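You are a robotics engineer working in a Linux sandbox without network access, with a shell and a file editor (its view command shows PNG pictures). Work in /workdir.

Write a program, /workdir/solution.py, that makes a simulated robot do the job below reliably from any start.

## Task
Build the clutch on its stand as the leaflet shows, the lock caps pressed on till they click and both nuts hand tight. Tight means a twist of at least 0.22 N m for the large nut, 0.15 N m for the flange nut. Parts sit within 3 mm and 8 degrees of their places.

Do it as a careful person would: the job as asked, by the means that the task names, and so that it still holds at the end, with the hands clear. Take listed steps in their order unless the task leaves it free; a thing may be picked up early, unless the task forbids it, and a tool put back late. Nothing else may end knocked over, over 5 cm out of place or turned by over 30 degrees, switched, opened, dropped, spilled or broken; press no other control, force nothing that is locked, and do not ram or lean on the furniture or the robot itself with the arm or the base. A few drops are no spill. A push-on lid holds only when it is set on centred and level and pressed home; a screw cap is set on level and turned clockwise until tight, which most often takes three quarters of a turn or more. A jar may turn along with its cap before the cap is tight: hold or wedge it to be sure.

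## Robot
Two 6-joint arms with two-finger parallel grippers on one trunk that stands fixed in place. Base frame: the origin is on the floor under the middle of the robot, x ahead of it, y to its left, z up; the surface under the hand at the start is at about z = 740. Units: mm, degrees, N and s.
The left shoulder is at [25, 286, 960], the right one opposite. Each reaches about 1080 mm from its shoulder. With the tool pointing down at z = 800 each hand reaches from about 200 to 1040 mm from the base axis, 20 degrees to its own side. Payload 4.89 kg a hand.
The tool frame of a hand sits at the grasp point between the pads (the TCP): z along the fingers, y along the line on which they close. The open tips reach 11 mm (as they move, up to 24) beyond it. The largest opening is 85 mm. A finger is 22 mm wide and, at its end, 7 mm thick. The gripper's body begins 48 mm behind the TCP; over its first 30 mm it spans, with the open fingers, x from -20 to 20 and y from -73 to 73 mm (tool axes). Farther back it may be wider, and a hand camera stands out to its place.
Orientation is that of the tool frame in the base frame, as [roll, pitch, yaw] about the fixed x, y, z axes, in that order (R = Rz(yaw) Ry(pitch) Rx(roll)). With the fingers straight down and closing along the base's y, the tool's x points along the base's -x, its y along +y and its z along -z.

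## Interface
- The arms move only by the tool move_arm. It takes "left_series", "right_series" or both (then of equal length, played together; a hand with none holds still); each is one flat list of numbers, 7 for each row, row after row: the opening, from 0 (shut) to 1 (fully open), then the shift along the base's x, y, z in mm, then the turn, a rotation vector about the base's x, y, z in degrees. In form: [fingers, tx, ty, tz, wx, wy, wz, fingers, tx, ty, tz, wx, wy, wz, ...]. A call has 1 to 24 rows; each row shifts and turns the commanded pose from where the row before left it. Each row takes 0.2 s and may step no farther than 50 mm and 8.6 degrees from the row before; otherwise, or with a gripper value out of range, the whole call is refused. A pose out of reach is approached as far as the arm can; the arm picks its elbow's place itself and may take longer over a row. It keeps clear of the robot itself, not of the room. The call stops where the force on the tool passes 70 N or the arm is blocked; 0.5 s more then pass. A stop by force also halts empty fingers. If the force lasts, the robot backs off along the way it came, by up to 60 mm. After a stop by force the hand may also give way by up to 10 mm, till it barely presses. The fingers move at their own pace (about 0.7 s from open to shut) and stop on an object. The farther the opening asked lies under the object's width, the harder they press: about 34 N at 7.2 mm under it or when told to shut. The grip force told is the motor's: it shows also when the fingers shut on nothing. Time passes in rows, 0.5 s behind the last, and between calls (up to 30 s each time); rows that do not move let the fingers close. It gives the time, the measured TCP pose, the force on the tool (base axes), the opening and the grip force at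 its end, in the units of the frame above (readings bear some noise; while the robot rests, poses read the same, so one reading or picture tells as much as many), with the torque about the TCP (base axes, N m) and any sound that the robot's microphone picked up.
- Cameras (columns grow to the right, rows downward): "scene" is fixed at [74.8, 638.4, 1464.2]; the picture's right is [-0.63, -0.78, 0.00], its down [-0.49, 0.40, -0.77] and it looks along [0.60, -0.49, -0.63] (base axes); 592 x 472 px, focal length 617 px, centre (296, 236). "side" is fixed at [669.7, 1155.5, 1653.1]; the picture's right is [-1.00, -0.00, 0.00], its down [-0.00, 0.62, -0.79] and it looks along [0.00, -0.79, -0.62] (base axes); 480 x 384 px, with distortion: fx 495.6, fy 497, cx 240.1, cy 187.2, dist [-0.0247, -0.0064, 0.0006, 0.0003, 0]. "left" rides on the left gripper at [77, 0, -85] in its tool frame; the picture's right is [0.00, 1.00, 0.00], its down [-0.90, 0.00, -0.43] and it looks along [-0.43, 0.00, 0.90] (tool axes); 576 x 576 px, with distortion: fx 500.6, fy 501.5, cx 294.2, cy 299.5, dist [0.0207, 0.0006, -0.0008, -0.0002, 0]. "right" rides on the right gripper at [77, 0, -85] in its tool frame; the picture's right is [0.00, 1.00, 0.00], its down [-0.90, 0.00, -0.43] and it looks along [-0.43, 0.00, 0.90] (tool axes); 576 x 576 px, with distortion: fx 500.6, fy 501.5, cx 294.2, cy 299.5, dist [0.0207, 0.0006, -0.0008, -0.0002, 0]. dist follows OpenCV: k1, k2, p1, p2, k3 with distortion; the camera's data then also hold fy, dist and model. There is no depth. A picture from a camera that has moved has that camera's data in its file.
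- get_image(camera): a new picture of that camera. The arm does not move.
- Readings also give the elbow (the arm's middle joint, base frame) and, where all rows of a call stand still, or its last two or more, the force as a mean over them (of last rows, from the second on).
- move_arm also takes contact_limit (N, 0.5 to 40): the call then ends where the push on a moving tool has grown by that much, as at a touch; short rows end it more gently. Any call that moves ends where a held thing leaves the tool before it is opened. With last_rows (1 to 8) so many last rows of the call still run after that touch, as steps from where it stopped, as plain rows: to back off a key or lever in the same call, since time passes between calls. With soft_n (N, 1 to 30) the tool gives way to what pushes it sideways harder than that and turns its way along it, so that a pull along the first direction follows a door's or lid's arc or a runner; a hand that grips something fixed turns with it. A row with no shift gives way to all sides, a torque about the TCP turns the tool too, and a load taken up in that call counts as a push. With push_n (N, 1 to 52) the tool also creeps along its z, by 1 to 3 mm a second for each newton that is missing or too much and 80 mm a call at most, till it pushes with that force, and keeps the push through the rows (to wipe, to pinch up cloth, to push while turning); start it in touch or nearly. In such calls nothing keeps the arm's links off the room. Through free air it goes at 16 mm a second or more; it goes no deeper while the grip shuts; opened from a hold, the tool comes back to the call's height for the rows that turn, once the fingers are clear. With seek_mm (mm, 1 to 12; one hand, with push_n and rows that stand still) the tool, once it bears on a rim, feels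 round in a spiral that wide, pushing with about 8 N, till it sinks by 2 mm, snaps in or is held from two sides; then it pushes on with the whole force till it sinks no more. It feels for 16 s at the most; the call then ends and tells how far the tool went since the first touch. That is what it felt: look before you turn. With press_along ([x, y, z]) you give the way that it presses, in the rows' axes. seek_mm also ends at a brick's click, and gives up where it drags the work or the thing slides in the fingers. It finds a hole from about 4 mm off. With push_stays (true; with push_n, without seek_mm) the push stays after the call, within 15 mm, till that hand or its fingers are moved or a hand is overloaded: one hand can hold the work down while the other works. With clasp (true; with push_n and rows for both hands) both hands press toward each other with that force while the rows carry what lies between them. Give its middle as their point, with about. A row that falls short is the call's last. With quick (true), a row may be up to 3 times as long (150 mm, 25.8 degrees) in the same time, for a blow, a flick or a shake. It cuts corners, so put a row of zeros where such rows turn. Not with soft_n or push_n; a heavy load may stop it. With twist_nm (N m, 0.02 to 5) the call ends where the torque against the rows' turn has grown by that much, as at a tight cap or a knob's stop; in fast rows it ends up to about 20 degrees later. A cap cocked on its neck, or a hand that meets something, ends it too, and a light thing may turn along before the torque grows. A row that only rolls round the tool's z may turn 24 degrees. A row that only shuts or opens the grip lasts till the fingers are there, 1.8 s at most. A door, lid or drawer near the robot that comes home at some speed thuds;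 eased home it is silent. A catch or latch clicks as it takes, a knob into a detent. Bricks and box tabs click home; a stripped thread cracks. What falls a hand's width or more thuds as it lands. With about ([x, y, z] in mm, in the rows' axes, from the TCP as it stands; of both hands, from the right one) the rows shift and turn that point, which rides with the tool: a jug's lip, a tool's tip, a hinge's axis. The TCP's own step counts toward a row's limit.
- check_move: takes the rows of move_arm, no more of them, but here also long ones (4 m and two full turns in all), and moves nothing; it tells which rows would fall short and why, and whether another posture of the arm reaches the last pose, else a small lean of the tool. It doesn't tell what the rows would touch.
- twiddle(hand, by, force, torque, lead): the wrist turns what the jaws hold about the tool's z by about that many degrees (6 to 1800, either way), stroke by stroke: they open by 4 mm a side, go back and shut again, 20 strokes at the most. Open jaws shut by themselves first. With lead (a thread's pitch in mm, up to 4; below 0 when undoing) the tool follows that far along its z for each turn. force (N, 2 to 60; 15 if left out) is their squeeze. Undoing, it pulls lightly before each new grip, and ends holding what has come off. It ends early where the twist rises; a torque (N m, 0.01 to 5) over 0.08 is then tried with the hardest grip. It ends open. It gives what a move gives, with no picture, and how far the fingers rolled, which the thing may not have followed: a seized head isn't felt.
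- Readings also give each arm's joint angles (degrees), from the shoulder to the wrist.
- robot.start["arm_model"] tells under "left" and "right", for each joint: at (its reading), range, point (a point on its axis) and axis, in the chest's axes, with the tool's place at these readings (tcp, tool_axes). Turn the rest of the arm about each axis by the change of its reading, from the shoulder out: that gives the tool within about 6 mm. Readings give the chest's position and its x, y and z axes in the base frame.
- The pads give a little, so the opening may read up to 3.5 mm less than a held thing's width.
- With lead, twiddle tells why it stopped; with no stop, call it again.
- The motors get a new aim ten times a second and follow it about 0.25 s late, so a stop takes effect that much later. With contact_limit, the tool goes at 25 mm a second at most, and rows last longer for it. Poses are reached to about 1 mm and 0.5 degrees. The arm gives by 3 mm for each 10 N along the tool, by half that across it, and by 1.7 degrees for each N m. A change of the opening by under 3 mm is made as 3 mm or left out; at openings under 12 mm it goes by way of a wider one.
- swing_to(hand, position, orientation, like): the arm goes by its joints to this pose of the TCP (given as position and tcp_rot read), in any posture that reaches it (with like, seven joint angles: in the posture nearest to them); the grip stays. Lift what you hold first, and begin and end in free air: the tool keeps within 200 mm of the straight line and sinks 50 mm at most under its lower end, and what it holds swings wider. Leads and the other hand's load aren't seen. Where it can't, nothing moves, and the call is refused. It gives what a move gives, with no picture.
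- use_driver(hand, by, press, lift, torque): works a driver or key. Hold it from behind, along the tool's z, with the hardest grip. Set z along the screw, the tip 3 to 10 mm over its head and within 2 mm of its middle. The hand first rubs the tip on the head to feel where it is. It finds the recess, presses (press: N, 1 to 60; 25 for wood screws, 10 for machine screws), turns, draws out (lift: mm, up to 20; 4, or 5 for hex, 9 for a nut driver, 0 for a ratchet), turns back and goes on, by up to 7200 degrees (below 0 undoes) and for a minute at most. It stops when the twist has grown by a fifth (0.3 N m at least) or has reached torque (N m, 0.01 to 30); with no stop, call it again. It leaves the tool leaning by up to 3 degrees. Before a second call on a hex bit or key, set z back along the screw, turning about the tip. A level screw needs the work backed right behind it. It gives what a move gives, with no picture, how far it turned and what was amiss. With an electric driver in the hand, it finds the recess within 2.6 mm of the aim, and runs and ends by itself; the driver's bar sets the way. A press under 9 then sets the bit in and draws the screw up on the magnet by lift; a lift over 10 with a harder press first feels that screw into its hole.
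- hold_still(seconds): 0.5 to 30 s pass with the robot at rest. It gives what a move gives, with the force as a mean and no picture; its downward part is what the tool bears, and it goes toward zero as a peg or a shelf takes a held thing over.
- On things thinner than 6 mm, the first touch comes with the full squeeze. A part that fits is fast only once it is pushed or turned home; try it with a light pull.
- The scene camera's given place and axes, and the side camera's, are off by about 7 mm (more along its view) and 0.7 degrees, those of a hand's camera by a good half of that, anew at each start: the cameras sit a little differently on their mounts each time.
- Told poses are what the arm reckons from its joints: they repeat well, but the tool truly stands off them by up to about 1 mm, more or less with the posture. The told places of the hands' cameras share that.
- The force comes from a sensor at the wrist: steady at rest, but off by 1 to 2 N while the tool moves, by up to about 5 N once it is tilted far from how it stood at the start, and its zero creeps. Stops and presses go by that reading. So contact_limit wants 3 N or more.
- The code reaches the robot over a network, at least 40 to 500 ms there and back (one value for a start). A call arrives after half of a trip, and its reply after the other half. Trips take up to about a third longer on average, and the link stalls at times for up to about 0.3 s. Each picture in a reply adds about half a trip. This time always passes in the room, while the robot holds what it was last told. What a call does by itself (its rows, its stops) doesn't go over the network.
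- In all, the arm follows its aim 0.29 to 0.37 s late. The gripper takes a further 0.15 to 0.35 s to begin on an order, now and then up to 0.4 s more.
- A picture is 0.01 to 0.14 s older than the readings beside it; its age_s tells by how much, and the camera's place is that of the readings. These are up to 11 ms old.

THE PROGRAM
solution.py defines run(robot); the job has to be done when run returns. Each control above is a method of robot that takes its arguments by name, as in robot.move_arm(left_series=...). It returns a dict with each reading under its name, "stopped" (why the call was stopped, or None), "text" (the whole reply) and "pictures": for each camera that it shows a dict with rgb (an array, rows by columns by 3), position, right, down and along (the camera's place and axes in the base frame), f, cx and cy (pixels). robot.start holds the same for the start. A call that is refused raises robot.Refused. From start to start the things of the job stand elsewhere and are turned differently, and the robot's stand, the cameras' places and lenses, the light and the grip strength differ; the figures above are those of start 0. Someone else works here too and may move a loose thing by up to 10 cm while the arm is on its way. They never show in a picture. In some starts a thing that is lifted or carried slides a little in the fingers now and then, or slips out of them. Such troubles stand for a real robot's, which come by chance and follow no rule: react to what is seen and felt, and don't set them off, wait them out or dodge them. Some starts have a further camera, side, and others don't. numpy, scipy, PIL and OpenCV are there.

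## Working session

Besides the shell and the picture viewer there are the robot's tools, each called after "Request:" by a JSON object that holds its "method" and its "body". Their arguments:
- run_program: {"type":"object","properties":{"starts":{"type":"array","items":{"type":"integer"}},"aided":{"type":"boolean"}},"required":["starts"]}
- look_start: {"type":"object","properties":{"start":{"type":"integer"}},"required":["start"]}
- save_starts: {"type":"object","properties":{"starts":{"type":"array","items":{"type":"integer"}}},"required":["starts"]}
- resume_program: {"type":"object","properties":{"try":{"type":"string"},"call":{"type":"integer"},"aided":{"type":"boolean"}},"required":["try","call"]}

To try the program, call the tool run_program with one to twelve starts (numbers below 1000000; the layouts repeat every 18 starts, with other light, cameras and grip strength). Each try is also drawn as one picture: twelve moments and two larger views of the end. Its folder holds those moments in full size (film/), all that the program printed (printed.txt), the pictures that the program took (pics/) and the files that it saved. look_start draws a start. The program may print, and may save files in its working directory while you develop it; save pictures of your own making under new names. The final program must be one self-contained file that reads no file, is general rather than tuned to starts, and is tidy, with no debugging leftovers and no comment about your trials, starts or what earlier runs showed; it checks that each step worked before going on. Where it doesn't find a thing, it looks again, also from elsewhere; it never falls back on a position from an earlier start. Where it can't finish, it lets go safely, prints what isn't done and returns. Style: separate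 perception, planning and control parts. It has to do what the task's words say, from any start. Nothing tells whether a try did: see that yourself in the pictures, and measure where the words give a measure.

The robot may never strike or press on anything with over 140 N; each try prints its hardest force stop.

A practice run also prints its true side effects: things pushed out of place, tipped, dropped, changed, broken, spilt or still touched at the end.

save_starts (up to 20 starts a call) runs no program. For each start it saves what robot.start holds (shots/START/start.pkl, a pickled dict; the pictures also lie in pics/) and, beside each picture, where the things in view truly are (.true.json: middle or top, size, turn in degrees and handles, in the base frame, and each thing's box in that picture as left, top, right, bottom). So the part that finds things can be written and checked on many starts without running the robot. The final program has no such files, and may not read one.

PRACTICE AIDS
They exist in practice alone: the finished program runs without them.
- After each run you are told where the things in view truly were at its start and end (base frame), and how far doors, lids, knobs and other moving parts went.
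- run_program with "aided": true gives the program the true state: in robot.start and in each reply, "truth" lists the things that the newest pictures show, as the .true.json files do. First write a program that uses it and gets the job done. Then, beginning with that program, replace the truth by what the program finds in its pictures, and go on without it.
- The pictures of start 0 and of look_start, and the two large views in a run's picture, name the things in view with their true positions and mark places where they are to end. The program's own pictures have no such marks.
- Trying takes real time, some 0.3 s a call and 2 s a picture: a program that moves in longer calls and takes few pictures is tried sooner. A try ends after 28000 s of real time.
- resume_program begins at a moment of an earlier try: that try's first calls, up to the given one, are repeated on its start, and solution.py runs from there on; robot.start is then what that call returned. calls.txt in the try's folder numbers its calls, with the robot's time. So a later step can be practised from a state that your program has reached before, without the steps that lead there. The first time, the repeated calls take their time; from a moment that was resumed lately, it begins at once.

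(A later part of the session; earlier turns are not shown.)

```bash
cd /workdir; cat src/22_parts.py src/30_vision.py
```

```text
# ======================================================================================
# Models: the parts of the clutch, each upright with its underside at z = 0
# ======================================================================================

THIRDS = (0, 120, 240)
PIVOT_CIRCLE, PIVOT_ANGLE = 43.5, 43.0
DAMPER_CIRCLE = 43.1
SHOE_ANGLE = 82.5
POST_CIRCLE, POST_ANGLE = 31.6, 23.45


def tube_profile(inner, outer, height):
    return [(inner, 0, 0.2), (outer, 0, 0.3), (outer, height, 1.3), (inner, height, 1.3)]


def hexagon(across_flats):
    return polar(across_flats / np.sqrt(3), np.arange(0, 360, 60))


def sector(inner, outer, first, last):
    angles = np.linspace(first, last, 1 + round((last - first) / 4))
    return np.vstack([polar(outer, angles), polar(inner, angles[::-1])])


def stand_shape():
    return Shape(2.0).lathe([
        (0, 0, 0), (75, 0, 0.3), (75, 17, 1), (71, 21, 0.5), (24, 21, 0.5), (24, 34, 1), (13.5, 34, 0.3),
        (13.5, 46.5, 0), (12.75, 47.3, 0.5), (6, 47.3, 0.3), (6, 92.3, 0), (4.8, 93.5, 1), (0, 93.5, 0)])


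def plate_shape():
    shape = Shape(1.5).lathe([(14, 0, 0.3), (54, 0, 0.5), (54, 2.7, 0), (53.7, 3, 1), (14.75, 3, 0.5), (14, 2.3, 0)])
    for third in THIRDS:
        shape.lathe([(0, 0, 0), (4.5, 0, 0.5), (4.5, 15.7, 0.5), (3, 15.7, 0), (3, 24.5, 0), (2.3, 25.2, 0.5),
                     (0, 25.2, 0)], polar(PIVOT_CIRCLE, PIVOT_ANGLE + third, 3))
        shape.lathe([(0, 0, 0), (2.5, 0, 0.5), (2.5, 11, 0.5), (2, 11.5, 0), (0, 11.5, 0)],
                    polar(DAMPER_CIRCLE, third, 3))
    return shape


def shoe_shape():
    shape = Shape(1.5).prism(sector(26, 52, -52, 52), 0, 16)
    shape.prism(sector(52, 55, -20, 50), 1, 15)
    shape.bore(polar(PIVOT_CIRCLE, PIVOT_ANGLE - SHOE_ANGLE), 4.95, 0, 16, weight=2, foot=0)
    shape.bore(polar(DAMPER_CIRCLE, 120 - SHOE_ANGLE), 6.55, 0, 16, weight=2, foot=0)
    for angle in (-POST_ANGLE, POST_ANGLE):
        shape.lathe([(0, 0, 0), (3.6, 0, 0.3), (3.6, 4.4, 0.7), (1.8, 4.4, 0), (1.8, 9, 0), (0.9, 10.2, 0),
                     (0, 10.2, 0)], polar(POST_CIRCLE, angle, 16))
    return shape


def spring_shape():
    """Lies along x, with its axis at z = 0."""
    shape = Shape(1.0).wire(np.array([-12.5 * X, 12.5 * X]), 4.5)
    for end in (-1, 1):
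        shape.wire(end * (18.8 * X + polar(3.5, np.linspace(-165, 165, 23))), 0.7)
    return shape


def ring_shape():
    shape = Shape(1.5).lathe([(37.2, 0, 0.5), (52.5, 0, 0.7), (52.5, 10, 1), (51, 10, 0.2), (51, 2, 0), (37.2, 2, 1)])
    for third in THIRDS:
        shape.bore(polar(PIVOT_CIRCLE, third), 3.75, 0, 2, weight=2, foot=0.7)
    return shape


def drum_shape():
    shape = Shape(2.0).lathe([(6.4, 31, 0), (56, 31, 0), (57, 0, 0), (58.9, 0, 0.5), (58.9, 31, 0), (58.15, 33.1, 1),
                              (13, 34, 0.2), (13, 44.5, 2), (7.1, 44.5, 1), (6.4, 43.7, 1)])
    for angle in range(0, 360, 60):
        shape.bore(polar(34, angle), 6.8, 31, 33.7, weight=0.7, foot=0)
    return shape


def flange_nut_shape():
    shape = Shape().lathe([(0, 0, 0), (12, 0, 0.5), (12, 2, 0.7), (0, 2, 0)])
    return shape.prism(hexagon(18.8), 2, 13, foot=0.2).bore((0, 0, 0), 6.4, 0, 13)


def damper_shape():
    return Shape().lathe([(2.65, 0.8, 0.7), (3.35, 0, 0.4), (5, 0, 0.4), (6, 1, 1), (6, 11, 1), (5, 12, 0.4),
                          (3.35, 12, 0.4), (2.65, 11.2, 0.7)])


def cap_shape():
    return Shape().lathe([(3.3, 0, 1.5), (6, 0, 1), (6, 7.2, 0), (5.6, 8, 1.1), (0, 8, 0), (0, 7, 0), (3.3, 7, 0)])


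def board_shape(pegs):
    """A board with pegs, each given as x, y and the radius and top of its steps."""
    shape = Shape(4.0, 0.5).prism(BOARD_CORNERS, 0, 8.6)
    for x, y, *steps in pegs:
        profile = [(0, 0, 0)]
        for radius, top in steps:
            profile += [(radius, profile[-1][1], 0.3), (radius, top, 0.5)]
        shape.lathe(profile + [(0, profile[-1][1], 0)], (x, y, 8.8))
    return shape


def finger_shape():
    """Its tip is at z = 0, its pad at y = 0; a margin is included."""
    shape = Shape(3.0)
    for half, thick, low, high in ((12, 8, -6, 1), (12, 15, -38, -4), (20, 36, -80, -36)):
        shape.prism(np.array([(-half, -0.3, 0), (half, -0.3, 0), (half, thick, 0), (-half, thick, 0)]), low, high)
    return shape


def grips_around(top, width, depth, least, bearings=range(0, 180, 15)):
    return tuple(Grip(Z * top, across, width, depth, least) for across in bearings)


FLATS = (30, 90, 150)
BOARD_CORNERS = np.array([(-1, -1, 0), (1, -1, 0), (1, 1, 0), (-1, 1, 0)]) * (155.0, 139.5, 0)

STAND = Kind("stand", stand_shape(), "blue", period=0)
PLATE = Kind("drive plate", plate_shape(), "yellow", period=120,
             grips=tuple(Grip(polar(PIVOT_CIRCLE, PIVOT_ANGLE + third, 18.7), PIVOT_ANGLE + third, 9, 14, 11, 0)
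                         for third in THIRDS))
LARGE_NUT = Kind("large nut", Shape(1.5).prism(hexagon(38.8), 0, 10).bore((0, 0, 0), 14.4, 0, 10), "grey",
                 period=60, reversible=True, grips=grips_around(10, 38.8, 8, 4, FLATS))
DAMPER = Kind("damper", damper_shape(), "red", 3, period=0, reversible=True, rests=(0, 90),
              grips=grips_around(12, 12, 9, 5), squeeze=5)
SHOE = Kind("shoe", shoe_shape(), "grey", 3, grips=(Grip(np.array([39.3, 0, 16]), 0, 31.4, 8, 5, 0),))
SPRING = Kind("spring", spring_shape(), "yellow", 3, period=180, reversible=True, rests=(0, 60),
              grips=(Grip(Z * 0, 0, 46, 3.5, 2), Grip(Z * 0, 90, 9, 3.5, 2, cost=1)), squeeze=5)
RING = Kind("retaining ring", ring_shape(), "grey", period=120,
            grips=tuple(Grip(polar(51, third + 60 + aside, 10), third + 60 + aside, 2.5, 6.5, 4, 0, abs(aside) / 20)
                        for third in THIRDS for aside in (0, -25, 25)))
CAP = Kind("lock cap", cap_shape(), "grey", 3, period=0, rests=(0, 90, 180), grips=grips_around(8, 12, 5, 3.5))
SPACER = Kind("spacer", Shape().lathe(tube_profile(6.3, 10, 14)), "yellow", period=0, reversible=True,
              rests=(0, 90), grips=grips_around(14, 20, 9, 4))
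DRUM = Kind("drum", drum_shape(), "grey", period=60, grips=grips_around(44.5, 26, 9, 7))
WASHER = Kind("washer", Shape().lathe(tube_profile(6.3, 13, 3)), "grey", period=0, reversible=True,
              grips=grips_around(3, 26, 5, 1.8))
FLANGE_NUT = Kind("flange nut", flange_nut_shape(), "yellow", period=60, rests=(0, 100, 180),
                  grips=grips_around(13, 18.8, 9, 4, FLATS))
PARTS = (DRUM, PLATE, RING, SHOE, LARGE_NUT, SPRING, FLANGE_NUT, WASHER, SPACER, DAMPER, CAP)

PEG_ROWS = (-80, 5, 90)
BOARDS = (Kind("drum parts board", board_shape([(82, -72, (20, 14), (13, 17.5)), (-25, -40, (13, 4)), (-25, -105, (5, 4)),
                                                (-100, -105, (5, 4)), (-100, -40, (8, 11), (5, 13.5))]), "wood"),
          Kind("shoe parts board", board_shape([(-5.5, y, (2.2, 3)) for y in PEG_ROWS]
                                               + [(-112.5, y, (2.8, 2)) for y in PEG_ROWS]
                                               + [(-60, y + aside, (3.6, 9), (1.8, 13))
                                                  for y in PEG_ROWS for aside in (-18.8, 18.8)]), "wood"))
FINGER = Kind("finger", finger_shape())


def tip_reach(width):
    """How far the finger tips reach beyond the TCP at an opening."""
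    return np.sqrt(57.5 ** 2 - (width / 2 - 5.7) ** 2) - 33.0


def finger_bodies(tool, width):
    return [Body(FINGER, tool @ upright((0, 0, 0), yaw) @ Pose((0, width / 2, tip_reach(width))))
            for yaw in (0, 180)]
# ======================================================================================
# Perception: pictures, and the fit of a shape's edges to them
# ======================================================================================

# Logarithms of red and blue over green: of the bench's mat, roughly, and of other things against the mat.
MAT_TINT = np.array([-0.27, -0.16])
TINTS = {"mat": (0, 0), "wood": (0.43, -0.17), "grey": (0.28, 0.12), "yellow": (0.4, -0.48), "red": (1.05, 0.05),
         "blue": (-0.02, 0.43)}


class View:
    """A picture with its camera's lens and pose; `mount` corrects the pose that was told."""

    def __init__(self, picture, told, mount, fingers=(), mat=MAT_TINT):
        self.rgb = np.asarray(picture["rgb"], np.uint8)
        self.focal = np.array([picture["f"], picture.get("fy", picture["f"])], float)
        self.middle = np.array([picture["cx"], picture["cy"]], float)
        self.distortion = np.array(picture.get("dist", np.zeros(5)), float)
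        self.told, self.pose, self.fingers, self.mat = told, told @ mount, list(fingers), mat

    def project(self, points):
        local = self.pose.local(points)
        x, y = (np.clip(local[..., k] / np.maximum(local[..., 2], 1.0), -2, 2) for k in (0, 1))
        k1, k2, p1, p2, _ = self.distortion
        r2 = x * x + y * y
        gain = 1 + k1 * r2 + k2 * r2 * r2 + 2 * p1 * y + 2 * p2 * x
        return np.stack([x * gain + p2 * r2, y * gain + p1 * r2], -1) * self.focal + self.middle

    def rays(self, pixels):
        ideal = (np.asarray(pixels, float) - self.middle) / self.focal
        xy = cv2.undistortPoints(ideal.reshape(-1, 1, 2), np.eye(3), self.distortion).reshape(ideal.shape)
        return unit(np.concatenate([xy, np.ones_like(xy[..., :1])], -1) @ self.pose.R.T)

    def on_level(self, pixels, z):
        rays = self.rays(pixels)
        return self.pose.p + rays * (z - self.pose.p[2]) / np.minimum(rays[..., 2:], -0.05)

    def scale(self, point):
        """Pixels for each mm at a point."""
        return self.focal[0] / max(self.pose.local(point)[2], 1.0)

    def shows(self, points, others=(), border=4):
        """Which of the points lie in the picture, hidden neither by the fingers nor by the others."""
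        pixels = self.project(points)
        shown = np.all((pixels > border) & (pixels < np.array(self.rgb.shape[1::-1]) - 1 - border), -1)
        for body in [*self.fingers, *others]:
            if shown.any():
                shown[shown] = ~body.hides(points[shown], self.pose.p)
        return shown

    @cached_property
    def tints(self):
        logs = np.log(cv2.GaussianBlur(self.rgb.astype(np.float32), (0, 0), 0.8) + 2)
        return logs[..., ::2] - logs[..., 1:2]

    @cached_property
    def colours(self):
        """For each named colour the mask of the pixels that come nearest to it."""
        nearest = np.argmin([length(self.tints - np.float32(self.mat + tint)) for tint in TINTS.values()], 0)
        return {name: np.uint8(nearest == k) for k, name in enumerate(TINTS)}

    def coloured(self, points, colour):
        return sample(self.colours[colour], self.project(points)[None], cv2.INTER_NEAREST)[0]

    @cached_property
    def slopes(self):
        smooth = cv2.GaussianBlur(self.rgb.astype(np.float32), (0, 0), 0.7)
        return cv2.Scharr(smooth, -1, 1, 0) / 32, cv2.Scharr(smooth, -1, 0, 1) / 32

    @cached_property
    def grain(self):
        """The slope that an edge must have to stand out."""
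        gx, gy = self.slopes
        return 1.5 + 1.5 * float(np.median(np.sqrt(dot(gx, gx) + dot(gy, gy))[::4, ::4]))

    @cached_property
    def directions(self):
        """For each pixel the doubled angle of its slope, as a complex number that is 1 long on an edge."""
        gx, gy = self.slopes
        xx, yy, xy = dot(gx, gx), dot(gy, gy), dot(gx, gy)
        return ((xx - yy + 2j * xy) / (xx + yy + self.grain ** 2)).astype(np.complex64)


def sample(image, pixels, mode=cv2.INTER_LINEAR):
    pixels = pixels.astype(np.float32)
    return cv2.remap(image, pixels[..., 0], pixels[..., 1], mode, borderMode=cv2.BORDER_REPLICATE)


class Outline:
    """The edges of a body that should show in a view."""

    def __init__(self, view, body, others=()):
        points, tangents, weights = body.shape.edges(body.pose.local(view.pose.p))
        shown = view.shows(body.pose @ points, others)
        self.view, self.others, self.whole = view, others, weights.sum()
        self.points, self.tangents, self.weights = points[shown], tangents[shown], weights[shown]

    def drawn(self, pose):
        """Pixels of the edge points, and the normals of the edges there."""
        pixels = self.view.project(pose @ self.points)
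        ahead = self.view.project(pose @ (self.points + 0.1 * self.tangents)) - pixels
        return pixels, unit(ahead[:, ::-1] * (1, -1))

    def match(self, pose, reach):
        """For each edge point the offset in pixels to the likeliest edge in the picture, and its clarity."""
        pixels, normals = self.drawn(pose)
        steps = np.arange(-np.ceil(reach) - 0.5, np.ceil(reach) + 0.6, 0.5)
        line = pixels[:, None] + normals[:, None] * steps[:, None]
        gx, gy = (sample(slope, line, cv2.INTER_CUBIC) for slope in self.view.slopes)
        nx, ny = normals[:, 0, None, None], normals[:, 1, None, None]
        across, along = length(gx * nx + gy * ny), length(gx * ny - gy * nx)
        clarity = (across ** 2 / (across ** 2 + 3 * along ** 2 + self.view.grain ** 2))[:, 1:-1]
        before, here, after = across[:, :-2], across[:, 1:-1], across[:, 2:]
        clarity = clarity * ((here >= before) & (here > after))
        best = np.argmax(clarity * here ** 0.3 * np.exp(-0.7 * (steps[1:-1] / reach) ** 2), 1)
        before, here, after, clarity = (a[np.arange(len(best)), best] for a in (before, here, after, clarity))
        offsets = steps[1 + best] + np.clip(0.25 * (after - before) / np.maximum(2 * here - before - after, 1e-6),
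                                            -0.25, 0.25)
        return pixels + normals * offsets[:, None], offsets, clarity

    def planes(self, pose, reach):
        """Normals of the planes through the camera and the matched edges, in pixels for each mm, with weights."""
        found, _, clarity = self.match(pose, reach)
        normals = unit(np.cross(self.tangents @ pose.R.T, self.view.rays(found)))
        gains = self.view.focal[0] / length(pose @ self.points - self.view.pose.p)
        return normals * gains[:, None], self.weights * clarity ** 2

    def support(self, pose):
        """The weight of the edges that the picture bears out."""
        _, offsets, clarity = self.match(pose, 2.0)
        slack = 0.6 + 0.2 * self.view.scale(pose @ self.points[0])
        return self.weights @ (clarity * np.exp(-0.5 * (offsets / slack) ** 2))


def outlines_of(body, views, others=()):
    others = [other for other in others if other.near(body, 30)]
    outlines = [Outline(view, body, others) for view in views]
    return [o for o in outlines if len(o.points) >= 8 and o.weights.sum() > 0.12 * o.whole]


def judged(body, outlines):
    """The body with its score, from 0 to 1: how much of what should show of it does show, in its colour."""
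    if not outlines:
        return Body(body.kind, body.pose, 0.0, -np.inf)
    borne, whole = sum(o.support(body.pose) for o in outlines), 3.0 + sum(o.weights.sum() for o in outlines)
    if body.kind.colour:
        core = body.pose @ body.shape.core
        shown = [(o.view, core[o.view.shows(core, o.others)]) for o in outlines]
        hits = np.concatenate([[1]] + [view.coloured(points, body.kind.colour) for view, points in shown if len(points)])
        borne *= min(1.0, 2 * hits.mean())
    return Body(body.kind, body.pose, borne / whole, borne - 0.4 * whole)


@dataclass
class Belief:
    """A pose with its spread along and about three axes, from which a fit may depart at a cost."""
    pose: Pose
    shift: tuple = (30, 30, 30)
    twist: tuple = (30, 30, 30)
    axes: np.ndarray = field(default_factory=lambda: np.eye(3))

    def rows(self, pose, centre):
        gain = np.kron(np.eye(2), self.axes.T) / np.array([*self.shift, *self.twist], float)[:, None]
        return gain, gain @ np.r_[pose @ centre - self.pose @ centre, turn_vector(pose.R @ self.pose.R.T)]


def fit(body, views, others=(), belief=None, reaches=(6, 4, 2.5, 1.5)):
    """Moves the body till its edges lie on those in the views."""
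    pose, centre = body.pose, body.shape.centre
    belief = belief or Belief(pose)
    outlines, drawn = outlines_of(body, views, others), pose
    for reach in reaches:
        if not outlines:
            break
        normals, weights = (np.concatenate(a) for a in zip(*(o.planes(pose, reach) for o in outlines)))
        points = np.vstack([o.points for o in outlines])
        eyes = np.vstack([np.tile(o.view.pose.p, (len(o.points), 1)) for o in outlines])
        for softness in (0.8, 0.5, 0.35, 0.35):
            placed, pivot = pose @ points, pose @ centre
            misses = dot(normals, placed - eyes)
            slopes = np.hstack([normals, np.radians(np.cross(placed - pivot, normals))])
            weighted = slopes.T * (0.5 * weights / (1 + (misses / (softness * reach)) ** 2))
            gain, departure = belief.rows(pose, centre)
            step = -np.linalg.solve(weighted @ slopes + gain.T @ gain, weighted @ misses + gain.T @ departure)
            pose = pose.turned(step[3:], pivot).moved(step[:3])
        if length(pose @ centre - drawn @ centre) + length(turn_vector(pose.R @ drawn.R.T)) / 2 > 1:
            outlines, drawn = outlines_of(body.at(pose), views, others), pose
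    return judged(body.at(pose), outlines)


def slide(body, view, span, others=()):
    """Shifts the body on its level, by up to span, to where its edges agree best with one view."""
    outline = Outline(view, body, others)
    if len(outline.points) < 8:
        return Body(body.kind, body.pose, 0.0)
    pixels, normals = outline.drawn(body.pose)
    thin = slice(None, None, 1 + len(pixels) // 250)
    pixels, normals, weights = np.round(pixels[thin]).astype(int), normals[thin], outline.weights[thin]
    reach = int(np.ceil(span * view.scale(body.centre)))
    field_ = np.pad(view.directions, reach)
    total = np.zeros((2 * reach + 1,) * 2, np.complex64)
    for (u, v), factor in zip(pixels, (weights * (normals[:, 0] - 1j * normals[:, 1]) ** 2).astype(np.complex64)):
        total += factor * field_[v:v + 2 * reach + 1, u:u + 2 * reach + 1]
    v, u = np.unravel_index(np.argmax(total.real), total.shape)
    goal = view.on_level(view.project(body.centre) + (u - reach, v - reach), body.centre[2])
    return Body(body.kind, body.pose.moved(goal - body.centre), total.real[v, u] / (3.0 + weights.sum()))


def calibrate(views, stand):
    """Finds the correction of a hand camera's pose, and the stand's place, from views of the stand."""
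    matches = []
    for view in views:
        near = slide(stand, view, 14)
        alone = fit(near, [view], belief=Belief(near.pose, (8, 8, 8), (1, 1, 1)), reaches=(12, 8, 5, 3, 2, 1.5))
        if alone.score > 0.3:
            outline = Outline(view, alone)
            normals, weights = outline.planes(alone.pose, 1.5)
            matches.append((view.told, outline.points, normals @ view.pose.R * np.sqrt(weights)[:, None]))
    if len(matches) < 4:
        return None

    def misses(x):
        mount = Pose(x[:3], turn(x[3:6]))
        rows = [dot(normals, (told @ mount).local(points + x[6:])) for told, points, normals in matches]
        return np.concatenate(rows + [x[:3] / 8, x[3:6]])

    x = np.r_[np.zeros(6), stand.pose.p]
    x = least_squares(misses, x).x
    x = least_squares(misses, x, loss="soft_l1", f_scale=0.5).x
    return Pose(x[:3], turn(x[3:6])), Body(STAND, Pose(x[6:]))


def told_pose(picture):
    axes = np.stack([picture["right"], picture["down"], picture["along"]], 1)
    return Pose(picture["position"], Rotation.from_matrix(axes).as_matrix())
```

```bash
cd /workdir; cat src/32_finding.py src/40_reach.py src/50_control.py
```

```text
# ======================================================================================
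# Perception: finding the stand, the boards and the parts
# ======================================================================================

FAINT, SURE = 0.38, 0.55    # scores from which a body is kept in mind, and from which it is trusted


def best(bodies):
    return max(bodies, key=lambda body: body.evidence)


def overhead(view, level):
    """Points 1 mm apart on a level under the view, as rows and columns, and their pixels."""
    height, width = view.rgb.shape[:2]
    middle = view.on_level(view.middle, level)
    corners = np.clip(view.on_level([(0, 0), (width, 0), (0, height), (width, height)], level), middle - 350, middle + 350)
    low, high = np.floor(corners.min(0)), np.floor(corners.max(0))
    points = grid(low, high, 1.0, level).reshape(int(high[0] - low[0]), -1, 3)
    return points, view.project(points)


@cache
def spot_filter(kind):
    """Gives about 1 on a lone patch with the footprint of the kind, however that is turned."""
    shape = kind.shape
    radius = length(flat(shape.skin - shape.centre)).max()
    size = int(1.15 * radius + 5)
    circles = shape.centre + polar(np.arange(2 * size)[:, None], np.arange(0, 360, 5))
    cover = np.isfinite(shape.span(circles)[1]).mean(1)
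    distance = np.hypot(*np.mgrid[-size:size + 1, -size:size + 1])
    inner, outer = cover[np.round(distance).astype(int)], (distance > radius + 1.5) & (distance <= size)
    return np.float32((inner - outer * inner.sum() / outer.sum()) / (inner ** 2).sum())


class Patches:
    """What a view shows, from above, once the known bodies are painted out."""

    def __init__(self, view, level, known):
        self.view = view
        self.points, self.pixels = overhead(view, level)
        self.open = np.pad(np.ones(np.array(view.rgb.shape[:2]) - 2, np.uint8), 1)
        self.masks = {colour: mask * self.open for colour, mask in view.colours.items()}
        for body in [*view.fingers, *known]:
            self.paint_out(body)

    def paint_out(self, body):
        cover, radius = np.zeros_like(self.open), int(2 * self.view.scale(body.centre)) + 1
        for u, v in np.unique(np.int32(self.view.project(body.skin)), axis=0):
            cv2.circle(cover, (int(u), int(v)), radius, 1, -1)
        for colour, mask in self.masks.items():
            if body.kind.colour in (colour, "") or (body.kind in (PLATE, STAND) and colour == "grey"):
                mask[cover > 0] = 0

    def spots(self, kind):
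        """Places that look like the kind, each with a measure of that."""
        mask = np.float32(sample(self.masks[kind.colour], self.pixels, cv2.INTER_NEAREST))
        likeness = cv2.GaussianBlur(cv2.filter2D(mask, -1, spot_filter(kind), borderType=cv2.BORDER_CONSTANT), (0, 0), 1)
        peaks = (likeness > 0.3) & (likeness == ndimage.maximum_filter(likeness, int(kind.shape.radius) + 3))
        return [(measure, point, self.view) for measure, point in zip(likeness[peaks], self.points[peaks])]


def ways_to_lie(kind, rest):
    """The orientations in which the kind looks different when it lies in one of its rests."""
    period = kind.period if rest % 180 == 0 else 180 if kind.reversible and rest == 90 else 360
    step = np.clip(400 / kind.shape.radius, 7.5, 15 if kind.period else 30)
    return [turn(Z * yaw) @ turn(X * rest) for yaw in np.arange(0, max(period, 1), step)]


def recognise(kind, centre, views, others, hint=None):
    """The best pose of a part whose middle is about at centre; the first view shows it best."""
    span, guesses = 3 + 0.25 * kind.shape.radius, []
    others = [other for other in others if other.near(Body(kind, Pose(centre)), 60)]
    for rest in kind.rests:
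        slid = [slide(Body(kind, Pose(centre, R) @ Pose(-kind.shape.centre)), views[0], span)
                for R in ways_to_lie(kind, rest)]
        guesses += sorted(slid, key=lambda body: -body.score)[:2]
        if rest == 90 and not kind.reversible:
            guesses.append(guesses[-2].at(guesses[-2].pose.turned(Z * 180, guesses[-2].centre)))
    if hint:
        guesses.append(slide(hint, views[0], span))
    reaches = [reach for reach in (16, 11, 8, 6, 4, 2.5, 1.5) if reach < 6 * views[0].scale(centre)]
    return best(fit(guess, views, others, Belief(guess.pose, (8, 8, 4), (10, 10, 10)), reaches) for guess in guesses)


def find_stand(view, level):
    """The stand, if the view shows it."""
    spots = sorted(Patches(view, level + 20, []).spots(STAND), key=lambda spot: -spot[0])
    for _, point, _ in spots[:3]:
        guess = slide(Body(STAND, Pose(point - 20 * Z)), view, 30)
        stand = fit(guess, [view], belief=Belief(guess.pose, (20, 20, 10), (1, 1, 1)), reaches=(12, 8, 5, 3, 2, 1.5))
        if stand.score > FAINT:
            return stand.at(Pose(stand.pose.p))
    return None


def fit_level(body, views, others=(), spread=(10, 3), reaches=(12, 8, 5, 3, 2, 1.5)):
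    """Fits a body that stands on the bench; `spread` is the doubt of its place and yaw."""
    belief = Belief(body.pose, (spread[0], spread[0], 0.01), (0.003, 0.003, spread[1]))
    return fit(body, views, others, belief, reaches)


def find_board(view, level):
    """The rough pose of the largest board in the view."""
    points, pixels = overhead(view, level + 9)
    wood = sample(np.pad(view.colours["wood"][1:-1, 1:-1], 1), pixels, cv2.INTER_NEAREST)
    labels, count = ndimage.label(cv2.morphologyEx(wood, cv2.MORPH_OPEN, np.ones((9, 9))))
    if not count:
        return None
    patch = points[labels == 1 + np.argmax(np.bincount(labels.ravel())[1:])]
    middle = flat(patch.min(0) + patch.max(0)) / 2 + Z * level
    guess = max((slide(Body(BOARDS[0], upright(middle, yaw)), view, 50) for yaw in np.arange(-30, 31, 1.5)),
                key=lambda body: body.score)
    board = fit_level(guess, [view])
    return board if board.score > 0.25 else None


class Scene:
    """What is known to stand on the bench. The clutch is the stand with the parts that are on it."""

    def __init__(self, stand):
        self.level = stand.pose.p[2]
        self.clutch = Body(Kind("clutch", Group([stand.at(Pose())])), stand.pose)
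        self.boards = {}
        self.loose = []

    @property
    def built(self):
        return [member.at(self.clutch.pose @ member.pose) for member in self.clutch.shape.members]

    def build_in(self, members):
        """Makes the clutch consist of these bodies."""
        frame = self.clutch.pose
        self.clutch = Body(Kind("clutch", Group([body.at(frame.inverse() @ body.pose) for body in members])), frame)

    def bodies(self, without=None):
        return [*self.built, *self.boards.values(), *(body for body in self.loose if body is not without)]

    def parts(self, kind):
        return sorted((body for body in self.loose if body.kind is kind), key=lambda body: -body.score)

    def replace(self, old, new):
        self.loose = [body for body in self.loose if body is not old] + ([new] if new else [])

    @property
    def area(self):
        """The outline of the boards and the stand: there is bench under it and nothing foreign in it."""
        return hull(np.vstack([self.clutch.skin] + [board.pose @ BOARD_CORNERS for board in self.boards.values()]))

    def ground(self, points):
        """The height of the bench, a board or the clutch under each point."""
        tops = [body.pose.p[2] + 0.2 + body.shape.span(body.pose.local(points))[1]
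                for body in [*self.built, *self.boards.values()]]
        return np.maximum(np.max(tops, 0), self.level)

    def landing(self, view, point, height):
        """Where the line of sight to the point comes down to a height over the ground."""
        levels = self.level + height + np.arange(90, -1, -1.0)
        line = view.pose.p + np.outer((levels - view.pose.p[2]) / (point - view.pose.p)[2], point - view.pose.p)
        ground = np.median(self.ground(line[:, None] + polar(6, np.arange(0, 360, 45))), 1)
        return line[np.argmax(levels - height <= ground + 0.5)]

    def track_clutch(self, views, others=()):
        """Follows the clutch if it has moved a little. Tells whether the views show it."""
        spread = (4, 3 if len(self.clutch.shape.members) > 1 else 0.003)
        seen = fit_level(self.clutch, views, others, spread, (10, 6, 4, 2.5, 1.5))
        if seen.score > FAINT:
            self.clutch = seen.at(upright(flat(seen.pose.p) + Z * self.level, seen.pose.yaw))
        return seen.score > FAINT

    def review(self, views):
        """Measures the loose parts that the views show anew, and forgets those that are gone."""
        for body in sorted(self.loose, key=lambda body: -body.shape.radius):
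            others, core = self.bodies(body), body.pose @ body.shape.core[:60]
            clear = [view for view in views if view.shows(core, [b for b in others if b.near(body, 30)], 15).mean() > 0.8]
            if clear:
                seen = fit(body, clear, others, Belief(body.pose, (3, 3, 1.5), (5, 5, 5)), (9, 6, 4, 2.5, 1.5))
                self.replace(body, seen if seen.score > FAINT else None)

    def search(self, views, kinds=PARTS):
        """Looks in the views for the parts that are not accounted for."""
        def wanting(kind):
            return kind.count - sum(body.kind is kind for body in [*self.built, *self.trusted()])

        if not any(wanting(kind) > 0 for kind in kinds):
            return
        maps, area = [Patches(view, self.level + 15, self.built + self.trusted()) for view in views], self.area
        for kind in kinds:
            spots = [spot for patches in maps for spot in patches.spots(kind)] if wanting(kind) > 0 else []
            tried = []
            for _, point, view in sorted(spots, key=lambda spot: -spot[0]):
                centre = self.landing(view, point, 0.5 * np.ptp(kind.shape.box[:, 2]))
                if inside(area, [centre])[0] < -150 or any(length(centre - p) < 0.6 * kind.shape.radius for p in tried):
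                    continue
                tried.append(centre)
                seeing = [view] + [v for v in views if v is not view and v.shows(centre[None])[0]]
                body = recognise(kind, centre, seeing, [*self.built, *self.boards.values(), *self.trusted()])
                if self.admit(body) and body.score > SURE:
                    for patches in maps:
                        patches.paint_out(body)
                if wanting(kind) <= 0 or len(tried) >= 4 * kind.count:
                    break

    def trusted(self):
        return [body for body in self.loose if body.score > SURE]

    def admit(self, body):
        """Takes a body in, unless better ones claim its place or make up its count."""
        rivals = [other for other in self.loose if other.clashes(body)]
        rivals += [other for other in self.parts(body.kind) if other not in rivals][
            body.kind.count - 1 - sum(member.kind is body.kind for member in self.built):]
        if body.score < max([FAINT] + [other.score for other in rivals]) or any(b.clashes(body) for b in self.built):
            return False
        self.loose = [other for other in self.loose if other not in rivals] + [body]
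        return True
# ======================================================================================
# Planning: what an arm can reach
# ======================================================================================

DOWN = np.diag([-1.0, 1.0, -1.0])


def hand_turn(yaw, lean=(0, 0, 0)):
    """The orientation of a tool that points down, with its camera looking toward yaw, and then leans."""
    return turn(lean) @ turn(Z * yaw) @ DOWN


def yaw_and_lean(tool):
    lean = swing(-Z, tool.axis)
    return bearing(turn(-lean) @ -tool.R[:, 0]), lean


@dataclass
class Posture:
    heading: float      # of the plane in which the arm bends
    roll: float         # of the last joint
    bend: float         # of the joint before it
    span: float         # from the shoulder to the wrist
    joints: np.ndarray  # elbow, wrist, and the two corners from there to the hand


class Reach:
    """The kinematics of one arm in closed form."""

    def __init__(self, model, chest):
        points, tcp = chest @ model["point"], chest @ model["tcp"]
        axes = np.array(model["axis"]) @ chest.R.T
        in_plane = points - np.outer((points - points[0]) @ axes[1], axes[1])
        self.shoulder = points[0]
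        self.offset = (points[6] - points[0]) @ axes[1]
        self.upper, self.fore = length(in_plane[3] - in_plane[0]), length(in_plane[4] - in_plane[3])
        self.hand = abs((points[5] - tcp) @ axes[6])
        self.wrist = abs((points[6] - points[5]) @ axes[5])

    def posture(self, tool):
        corner = tool.p - self.hand * tool.axis
        out = flat(corner - self.shoulder)
        heading = bearing(out) - np.degrees(np.arcsin(np.clip(self.offset / length(out), -1, 1)))
        across = polar(1, heading + 90)
        link = unit(np.cross(tool.axis, across))
        wrist = corner - self.wrist * link - self.offset * across
        span = length(wrist - self.shoulder)
        rise = np.arccos(np.clip((self.upper ** 2 + span ** 2 - self.fore ** 2) / (2 * self.upper * span), -1, 1))
        elbow = self.shoulder + turn(-across * np.degrees(rise)) @ unit(wrist - self.shoulder) * self.upper
        roll = np.degrees(np.arctan2(-link @ tool.R[:, 1], -link @ tool.R[:, 0]))
        bend = np.degrees(np.arccos(np.clip(across @ tool.axis, -1, 1)))
        return Posture(heading, roll, bend, span, np.array([elbow, wrist, corner - self.wrist * link, corner]))

    def allows(self, tool):
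        posture = self.posture(tool)
        return (160 < posture.span < self.upper + self.fore - 8 and abs(posture.roll) < 168
                and 20 < posture.bend < 160)

    def unwound(self, tool):
        """Yaw and lean of the tool, with the yaw counted the way the last joint can turn to it."""
        yaw, lean = yaw_and_lean(tool)
        posture = self.posture(tool)
        near = posture.heading + posture.roll
        return near + wrap(yaw - near), lean
# ======================================================================================
# Control
# ======================================================================================

FULL_OPENING = 85.0
ROW_SECONDS, ROWS_IN_A_CALL = 0.2, 24


class Arm:
    """One arm with its hand and camera. `aim` is the commanded pose of the tool, `tool` the measured one."""

    def __init__(self, robot, side):
        start = robot.start
        self.robot, self.side = robot, side
        self.reach = Reach(start["arm_model"][side], Pose(start["chest position"], np.array(start["chest axes"]).T))
        self.bias = np.zeros(3)     # of the position readings against the camera's told place
        self.mount = Pose()         # from the camera's told pose to its true one
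        self._take(start)
        self.aim, self.opening = self.tool, FULL_OPENING
        self.rig = self.tool.inverse() @ told_pose(start["pictures"][side])

    def _take(self, reply):
        self.reply = reply
        position, angles, force, torque, width = (reply[f"{self.side}_{name}"] for name in
                                                  ("position", "tcp_rot", "wrist_force", "torque", "grip_width"))
        self.tool = Pose(position - self.bias, Rotation.from_euler("xyz", angles, degrees=True).as_matrix())
        self.force, self.torque, self.width = np.array(force, float), np.array(torque, float), float(width)

    @property
    def camera(self):
        """The camera's pose in the tool frame."""
        return self.rig @ self.mount

    def look(self):
        picture = self.robot.get_image(camera=self.side)["pictures"][self.side]
        told = told_pose(picture)
        return View(picture, told, self.mount, finger_bodies(told @ self.rig.inverse(), self.width))

    def learn_rig(self, tools, views):
        """Brings the readings and the camera's told poses to agree, from pairs of them at several yaws."""
        rows = np.vstack([np.hstack([tool.R, np.eye(3)]) for tool in tools] + [0.2 * np.eye(6)[3:]])
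        gaps = np.concatenate([view.told.p - tool.p for tool, view in zip(tools, views)] + [np.zeros(3)])
        solved = np.linalg.lstsq(rows, gaps, rcond=None)[0]
        turns = Rotation.from_matrix([tool.R.T @ view.told.R for tool, view in zip(tools, views)])
        self.rig = Pose(solved[:3], turns.mean().as_matrix())
        self.bias = self.bias - solved[3:]
        self.aim, self.tool = self.aim.moved(solved[3:]), self.tool.moved(solved[3:])

    def _steps(self, start, goal, speed):
        """Poses a row apart from start to goal."""
        (yaw, lean), (end_yaw, end_lean) = self.reach.unwound(start), self.reach.unwound(goal)
        way = goal.p - start.p
        count = int(max(length(way) / (speed * ROW_SECONDS), (abs(end_yaw - yaw) + length(end_lean - lean)) / 8.3)) + 1
        return [Pose(start.p + share * way, hand_turn(yaw + share * (end_yaw - yaw), lean + share * (end_lean - lean)))
                for share in np.arange(1, count + 1) / count]

    def move(self, *goals, speed=240, opening=None, rest=0, **options):
        """Goes through the goals and stays for `rest` rows. Tells whether the arm got there unhindered."""
        if opening is not None:
            self.opening = float(np.clip(opening, 0, FULL_OPENING))
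        rows = []
        for goal in goals:
            for step in self._steps(self.aim, goal, speed):
                shift, spin = np.round(step.p - self.aim.p, 1), np.round(turn_vector(step.R @ self.aim.R.T), 2)
                self.aim = Pose(self.aim.p + shift, turn(spin) @ self.aim.R)
                rows.append([*shift, *spin])
        rows += [[0] * 6] * rest
        for first in range(0, len(rows), ROWS_IN_A_CALL):
            series = [float(x) for row in rows[first:first + ROWS_IN_A_CALL] for x in (self.opening / FULL_OPENING, *row)]
            self._take(self.robot.move_arm(**{f"{self.side}_series": series}, **options))
            if self.reply["stopped"]:
                break
        unhindered = not self.reply["stopped"] and length(self.tool.p - self.aim.p) < 3 + 0.4 * length(self.force)
        if not unhindered or "push_n" in options or "soft_n" in options:
            self.aim = self.tool
        return unhindered

    def shift(self, way, **options):
        return self.move(self.aim.moved(way), **options)

    def grip(self, opening):
        self.move(opening=opening, rest=2)
```

```bash
cd /workdir; ls data | head -80; cat dev/lib.py dev/build.py dev/draw.py dev/sv.py dev/t_find.py
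```

```text
boards.pkl
close0.pkl
fit0.pkl
mount0.pkl
mount1.pkl
mount10.pkl
mount11.pkl
mount12.pkl
mount13.pkl
mount14.pkl
mount15.pkl
mount16.pkl
mount17.pkl
mount2.pkl
mount3.pkl
mount4.pkl
mount5.pkl
mount6.pkl
mount7.pkl
mount8.pkl
mount9.pkl
scene0.pkl
scene1.pkl
scene10.pkl
scene11.pkl
scene12.pkl
scene13.pkl
scene14.pkl
scene15.pkl
scene16.pkl
scene17.pkl
scene2.pkl
scene3.pkl
scene4.pkl
scene5.pkl
scene6.pkl
scene7.pkl
scene8.pkl
scene9.pkl
survey0.pkl
survey1.pkl
survey10.pkl
survey11.pkl
survey12.pkl
survey13.pkl
survey14.pkl
survey15.pkl
survey16.pkl
survey17.pkl
survey2.pkl
survey3.pkl
survey4.pkl
survey5.pkl
survey6.pkl
survey7.pkl
survey8.pkl
survey9.pkl
import sys,pickle,time,glob,os
sys.path.insert(0,'/workdir/dev')
import build
_t=build.text(); open('/tmp/lib_all.py','w').write(_t); exec(compile(_t,'/tmp/lib_all.py','exec'))
from mont import mont
from truth import things
np.set_printoptions(precision=2,suppress=True,linewidth=200)
exec(open('/workdir/dev/draw.py').read())
def old_view(e,mount=Pose()):
    p=e['pic'];r=e['read'];s=e['side']
    C=Rotation.from_matrix(np.stack([p['right'],p['down'],p['along']],1)).as_matrix()
    tool=Pose(r[s+'_position'],Rotation.from_euler('xyz',r[s+'_tcp_rot'],degrees=True).as_matrix())
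    v=View(p,Pose(p['position'],C),mount,finger_bodies(tool,r[s+'_grip_width']));v.tool=tool;v.e=e
    return v
KIND={'clutch stand':STAND,'drive plate':PLATE,'clutch drum':DRUM,'retaining ring':RING,'brass spacer':SPACER,'thick washer':WASHER,'clutch shoe':SHOE,'rubber damper':DAMPER,'clutch spring':SPRING,'large nut':LARGE_NUT,'flange nut':FLANGE_NUT,'lock cap':CAP}
BYNAME={k.name:k for k in (*PARTS,*BOARDS,STAND,FINGER)};BYNAME.update(plate=PLATE,ring=RING,cap=CAP)
_P0=pickle.load(open('/workdir/shots/0/start.pkl','rb'))['pictures']['left']
def kept(f):
    d=pickle.load(open(f,'rb'));v=View({**_P0,'rgb':d['rgb']},Pose(*d['pose']),Pose(),[Body(FINGER,Pose(*x)) for x in d['fingers']])
    B=lambda L:[Body(BYNAME[k],Pose(p,R)) for k,p,R in L]
    return v,B(d['bodies']),B(d['others'])
import json
from PIL import Image
def pic_view(f,mount=Pose(),width=None,rig=None):
    p=json.load(open(f[:-4]+'.json'));p['rgb']=np.array(Image.open(f).convert('RGB'));t=told_pose(p)
    return View(p,t,mount,finger_bodies(t@rig.inverse(),width) if rig else ())
import glob,sys,os
def text(upto='99'):
    return '\n\n'.join(open(f).read().rstrip('\n')+'\n' for f in sorted(glob.glob('/workdir/src/*.py')) if os.path.basename(f)[:2]<=upto)
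if __name__=='__main__':
    t=text()
    for f in sys.argv[1:]: t+='\n\n'+open(f).read()
    open('/workdir/solution.py','w').write(t); compile(t,'solution.py','exec'); print(len(t.splitlines()),'lines')
def overlay(view,bodies,size=420,others=(),margin=1.25,dots=True,half=None):
    b=bodies[0]; c=view.project(b.centre); h=half or max(12,b.shape.radius*view.scale(b.centre)*margin); k=size/(2*h)
    M=np.array([[k,0,size/2-k*c[0]],[0,k,size/2-k*c[1]]])
    im=cv2.warpAffine(view.rgb[:,:,::-1],M,(size,size),flags=cv2.INTER_CUBIC)
    if dots:
      for b in bodies:
        o=Outline(view,b,[x for x in others if x is not b])
        if len(o.points)==0: continue
        px,_=o.drawn(b.pose);_,off,cl=o.match(b.pose,2.0)
        for q,d,c_ in zip(px@M[:,:2].T+M[:,2],off,cl):
            cv2.circle(im,(int(q[0]*8),int(q[1]*8)),8,(0,255,0) if abs(d)<1 and c_>.4 else (255,0,255),-1,cv2.LINE_AA,3)
    return im
def whole(view,bodies):
    im=view.rgb[:,:,::-1].copy()
    for b in bodies:
        o=Outline(view,b)
        if len(o.points)==0: continue
        for q in o.drawn(b.pose)[0]: im[int(round(q[1])),int(round(q[0]))]=(255,0,255)
        c=view.project(b.centre);cv2.putText(im,'%s %.2f'%(b.kind.name,b.score),(int(c[0])+8,int(c[1])-8),0,.4,(255,255,255))
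    return im
def say(b): return '%s c(%.2f %.2f %.2f) yaw %.1f tilt %.1f s %.2f'%(b.kind.name,*b.centre,b.pose.yaw,b.pose.tilt,b.score)
def edge_report(b,views,reach=2.5,others=()):
    rows=[]
    for v in views:
        o=Outline(v,b,others)
        if len(o.points)<3: continue
        n,w=o.planes(b.pose,reach);m=dot(n,b.pose@o.points-v.pose.p);nl=n@b.pose.R
        out=np.cross(o.tangents,Z);vert=abs(o.tangents[:,2])>.9;out[vert]=unit(flat(o.points[vert]))
        rows.append(np.c_[np.round(dot(o.points,out),1),np.where(vert,-1,np.round(o.points[:,2],1)),dot(nl,out),nl[:,2],m,w/o.weights])
    A=np.vstack(rows)
    for k in np.unique(A[:,:2],axis=0):
        a=A[(A[:,:2]==k).all(1)]
        if len(a)<25: continue
        x=least_squares(lambda x:np.r_[(a[:,2:4]@x+a[:,4])*np.sqrt(a[:,5]),x*.1],[0,0],loss='cauchy',f_scale=.5)
        print('   r %.1f z %.1f -> r %.2f z %.2f  n %d clar %.2f med %.2f'%(*k,*(k+x.x),len(a),a[:,5].mean(),np.median(abs(a[:,2:4]@x.x+a[:,4]))))
from lib import *
def load(s):
    L=pickle.load(open(f'/workdir/data/survey{s}.pkl','rb'));f=f'/workdir/data/mount{s}.pkl'
    if not os.path.exists(f):
        c=[t for t in things(s) if t['name']=='clutch stand'][0]['centre'];M={}
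        for side in('left','right'):
            m,b=calibrate([old_view(e) for e in L if e['side']==side and e['name']=='stand'],Body('stand',Pose((c[0],c[1],740))));M[side]=(m.p,m.R,b.pose.p)
        pickle.dump(M,open(f,'wb'))
    M=pickle.load(open(f,'rb'))
    return {side:([old_view(e,Pose(*M[side][:2])) for e in L if e['side']==side],M[side][2]) for side in M}
def rect(views,x0,x1,y0,y1,z,k=1.6):
    x,y=np.meshgrid(np.arange(x1,x0,-1/k),np.arange(y1,y0,-1/k),indexing='ij');P=np.stack([x,y,0*x+z],-1);best=np.full(x.shape,1e9);im=np.zeros((*x.shape,3),np.uint8)
    for v in views:
        u=v.project(P);d=length(u-(294,230));d[(u.min(-1)<0)|(u.max(-1)>575)|((u[...,1]>365)&(abs(u[...,0]-294)>130))]=2e9
        m=d<best;im[m]=sample(v.rgb,u)[m];best[m]=d[m]
    im=im[:,:,::-1].copy()
    for g in range(int(x0//50+1)*50,int(x1),50): cv2.putText(im,'-%d'%g,(0,int((x1-g)*k)+4),0,.4,(0,255,255))
    for g in range(int(y0//50+1)*50,int(y1),50): cv2.putText(im,'|%d'%g,(int((y1-g)*k),10),0,.4,(0,255,255))
    return im
from sv import *
def scene_of(s,verbose=True):
    D=load(s);t0=time.time();T=things(s);sc=Scene(Body(STAND,Pose(D['left'][1])));SV={}
    for side,(vs,sp) in D.items():
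        ov=[v for v in vs if v.e['name']=='over'];st=[find_stand(old_view(v.e),740) for v in ov]
        mat=np.median(np.vstack([sample(v.tints,v.project(sp+polar(95,np.arange(0,360,3)))[None])[0] for v in vs if v.e['name']=='stand']),0)
        for v in vs: v.mat=mat;v.pose=v.pose.moved(D['left'][1]-sp)
        sv=SV[side]=[v for v in vs if v.e['name']=='survey']
        b=best([b for b in (find_board(v,sc.level) for v in ov) if b]);bs=[fit_level(Body(k,b.pose),sv) for k in BOARDS];sc.boards[side]=max(bs,key=lambda b:b.score)
        print(s,side,'stand',[x and (np.round(x.pose.p-sp),round(float(x.score),2)) for x in st],'board %.2f'%b.score,['%.2f'%x.score for x in bs],'%.1f'%length(sc.boards[side].pose.p-b.pose.p))
    t1=time.time()
    sc.search(SV['left']+SV['right'])
    out=[]
    for k in PARTS:
        for b in sc.parts(k):
            d=min([length(b.centre-t['centre']) for t in T if KIND.get(t['name']) is k]+[999])
            out.append('%s %.2f%s%s'%(k.name.split()[-1][:4],b.score,' t%d'%b.pose.tilt if b.pose.tilt>8 else '',' D%d'%d if 4<d<999 else ''))
        if len(sc.parts(k))<k.count: out.append('MISSING '+k.name)
    print('   %.0f+%.0fs'%(t1-t0,time.time()-t1),', '.join(out),flush=True)
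    pickle.dump(dict(stand=sc.clutch.pose.p,boards={k:(b.kind.name,b.pose.p,b.pose.R) for k,b in sc.boards.items()},loose=[(b.kind.name,b.pose.p,b.pose.R,b.score) for b in sc.loose]),open(f'/workdir/data/scene{s}.pkl','wb'))
    return sc,SV
if __name__=='__main__':
    for s in map(int,sys.argv[1:]): sc,SV=scene_of(s)
    mont([whole(v,sc.loose+list(sc.boards.values())) for k in SV for v in SV[k]],'/workdir/view/a.png',4,.68)
```

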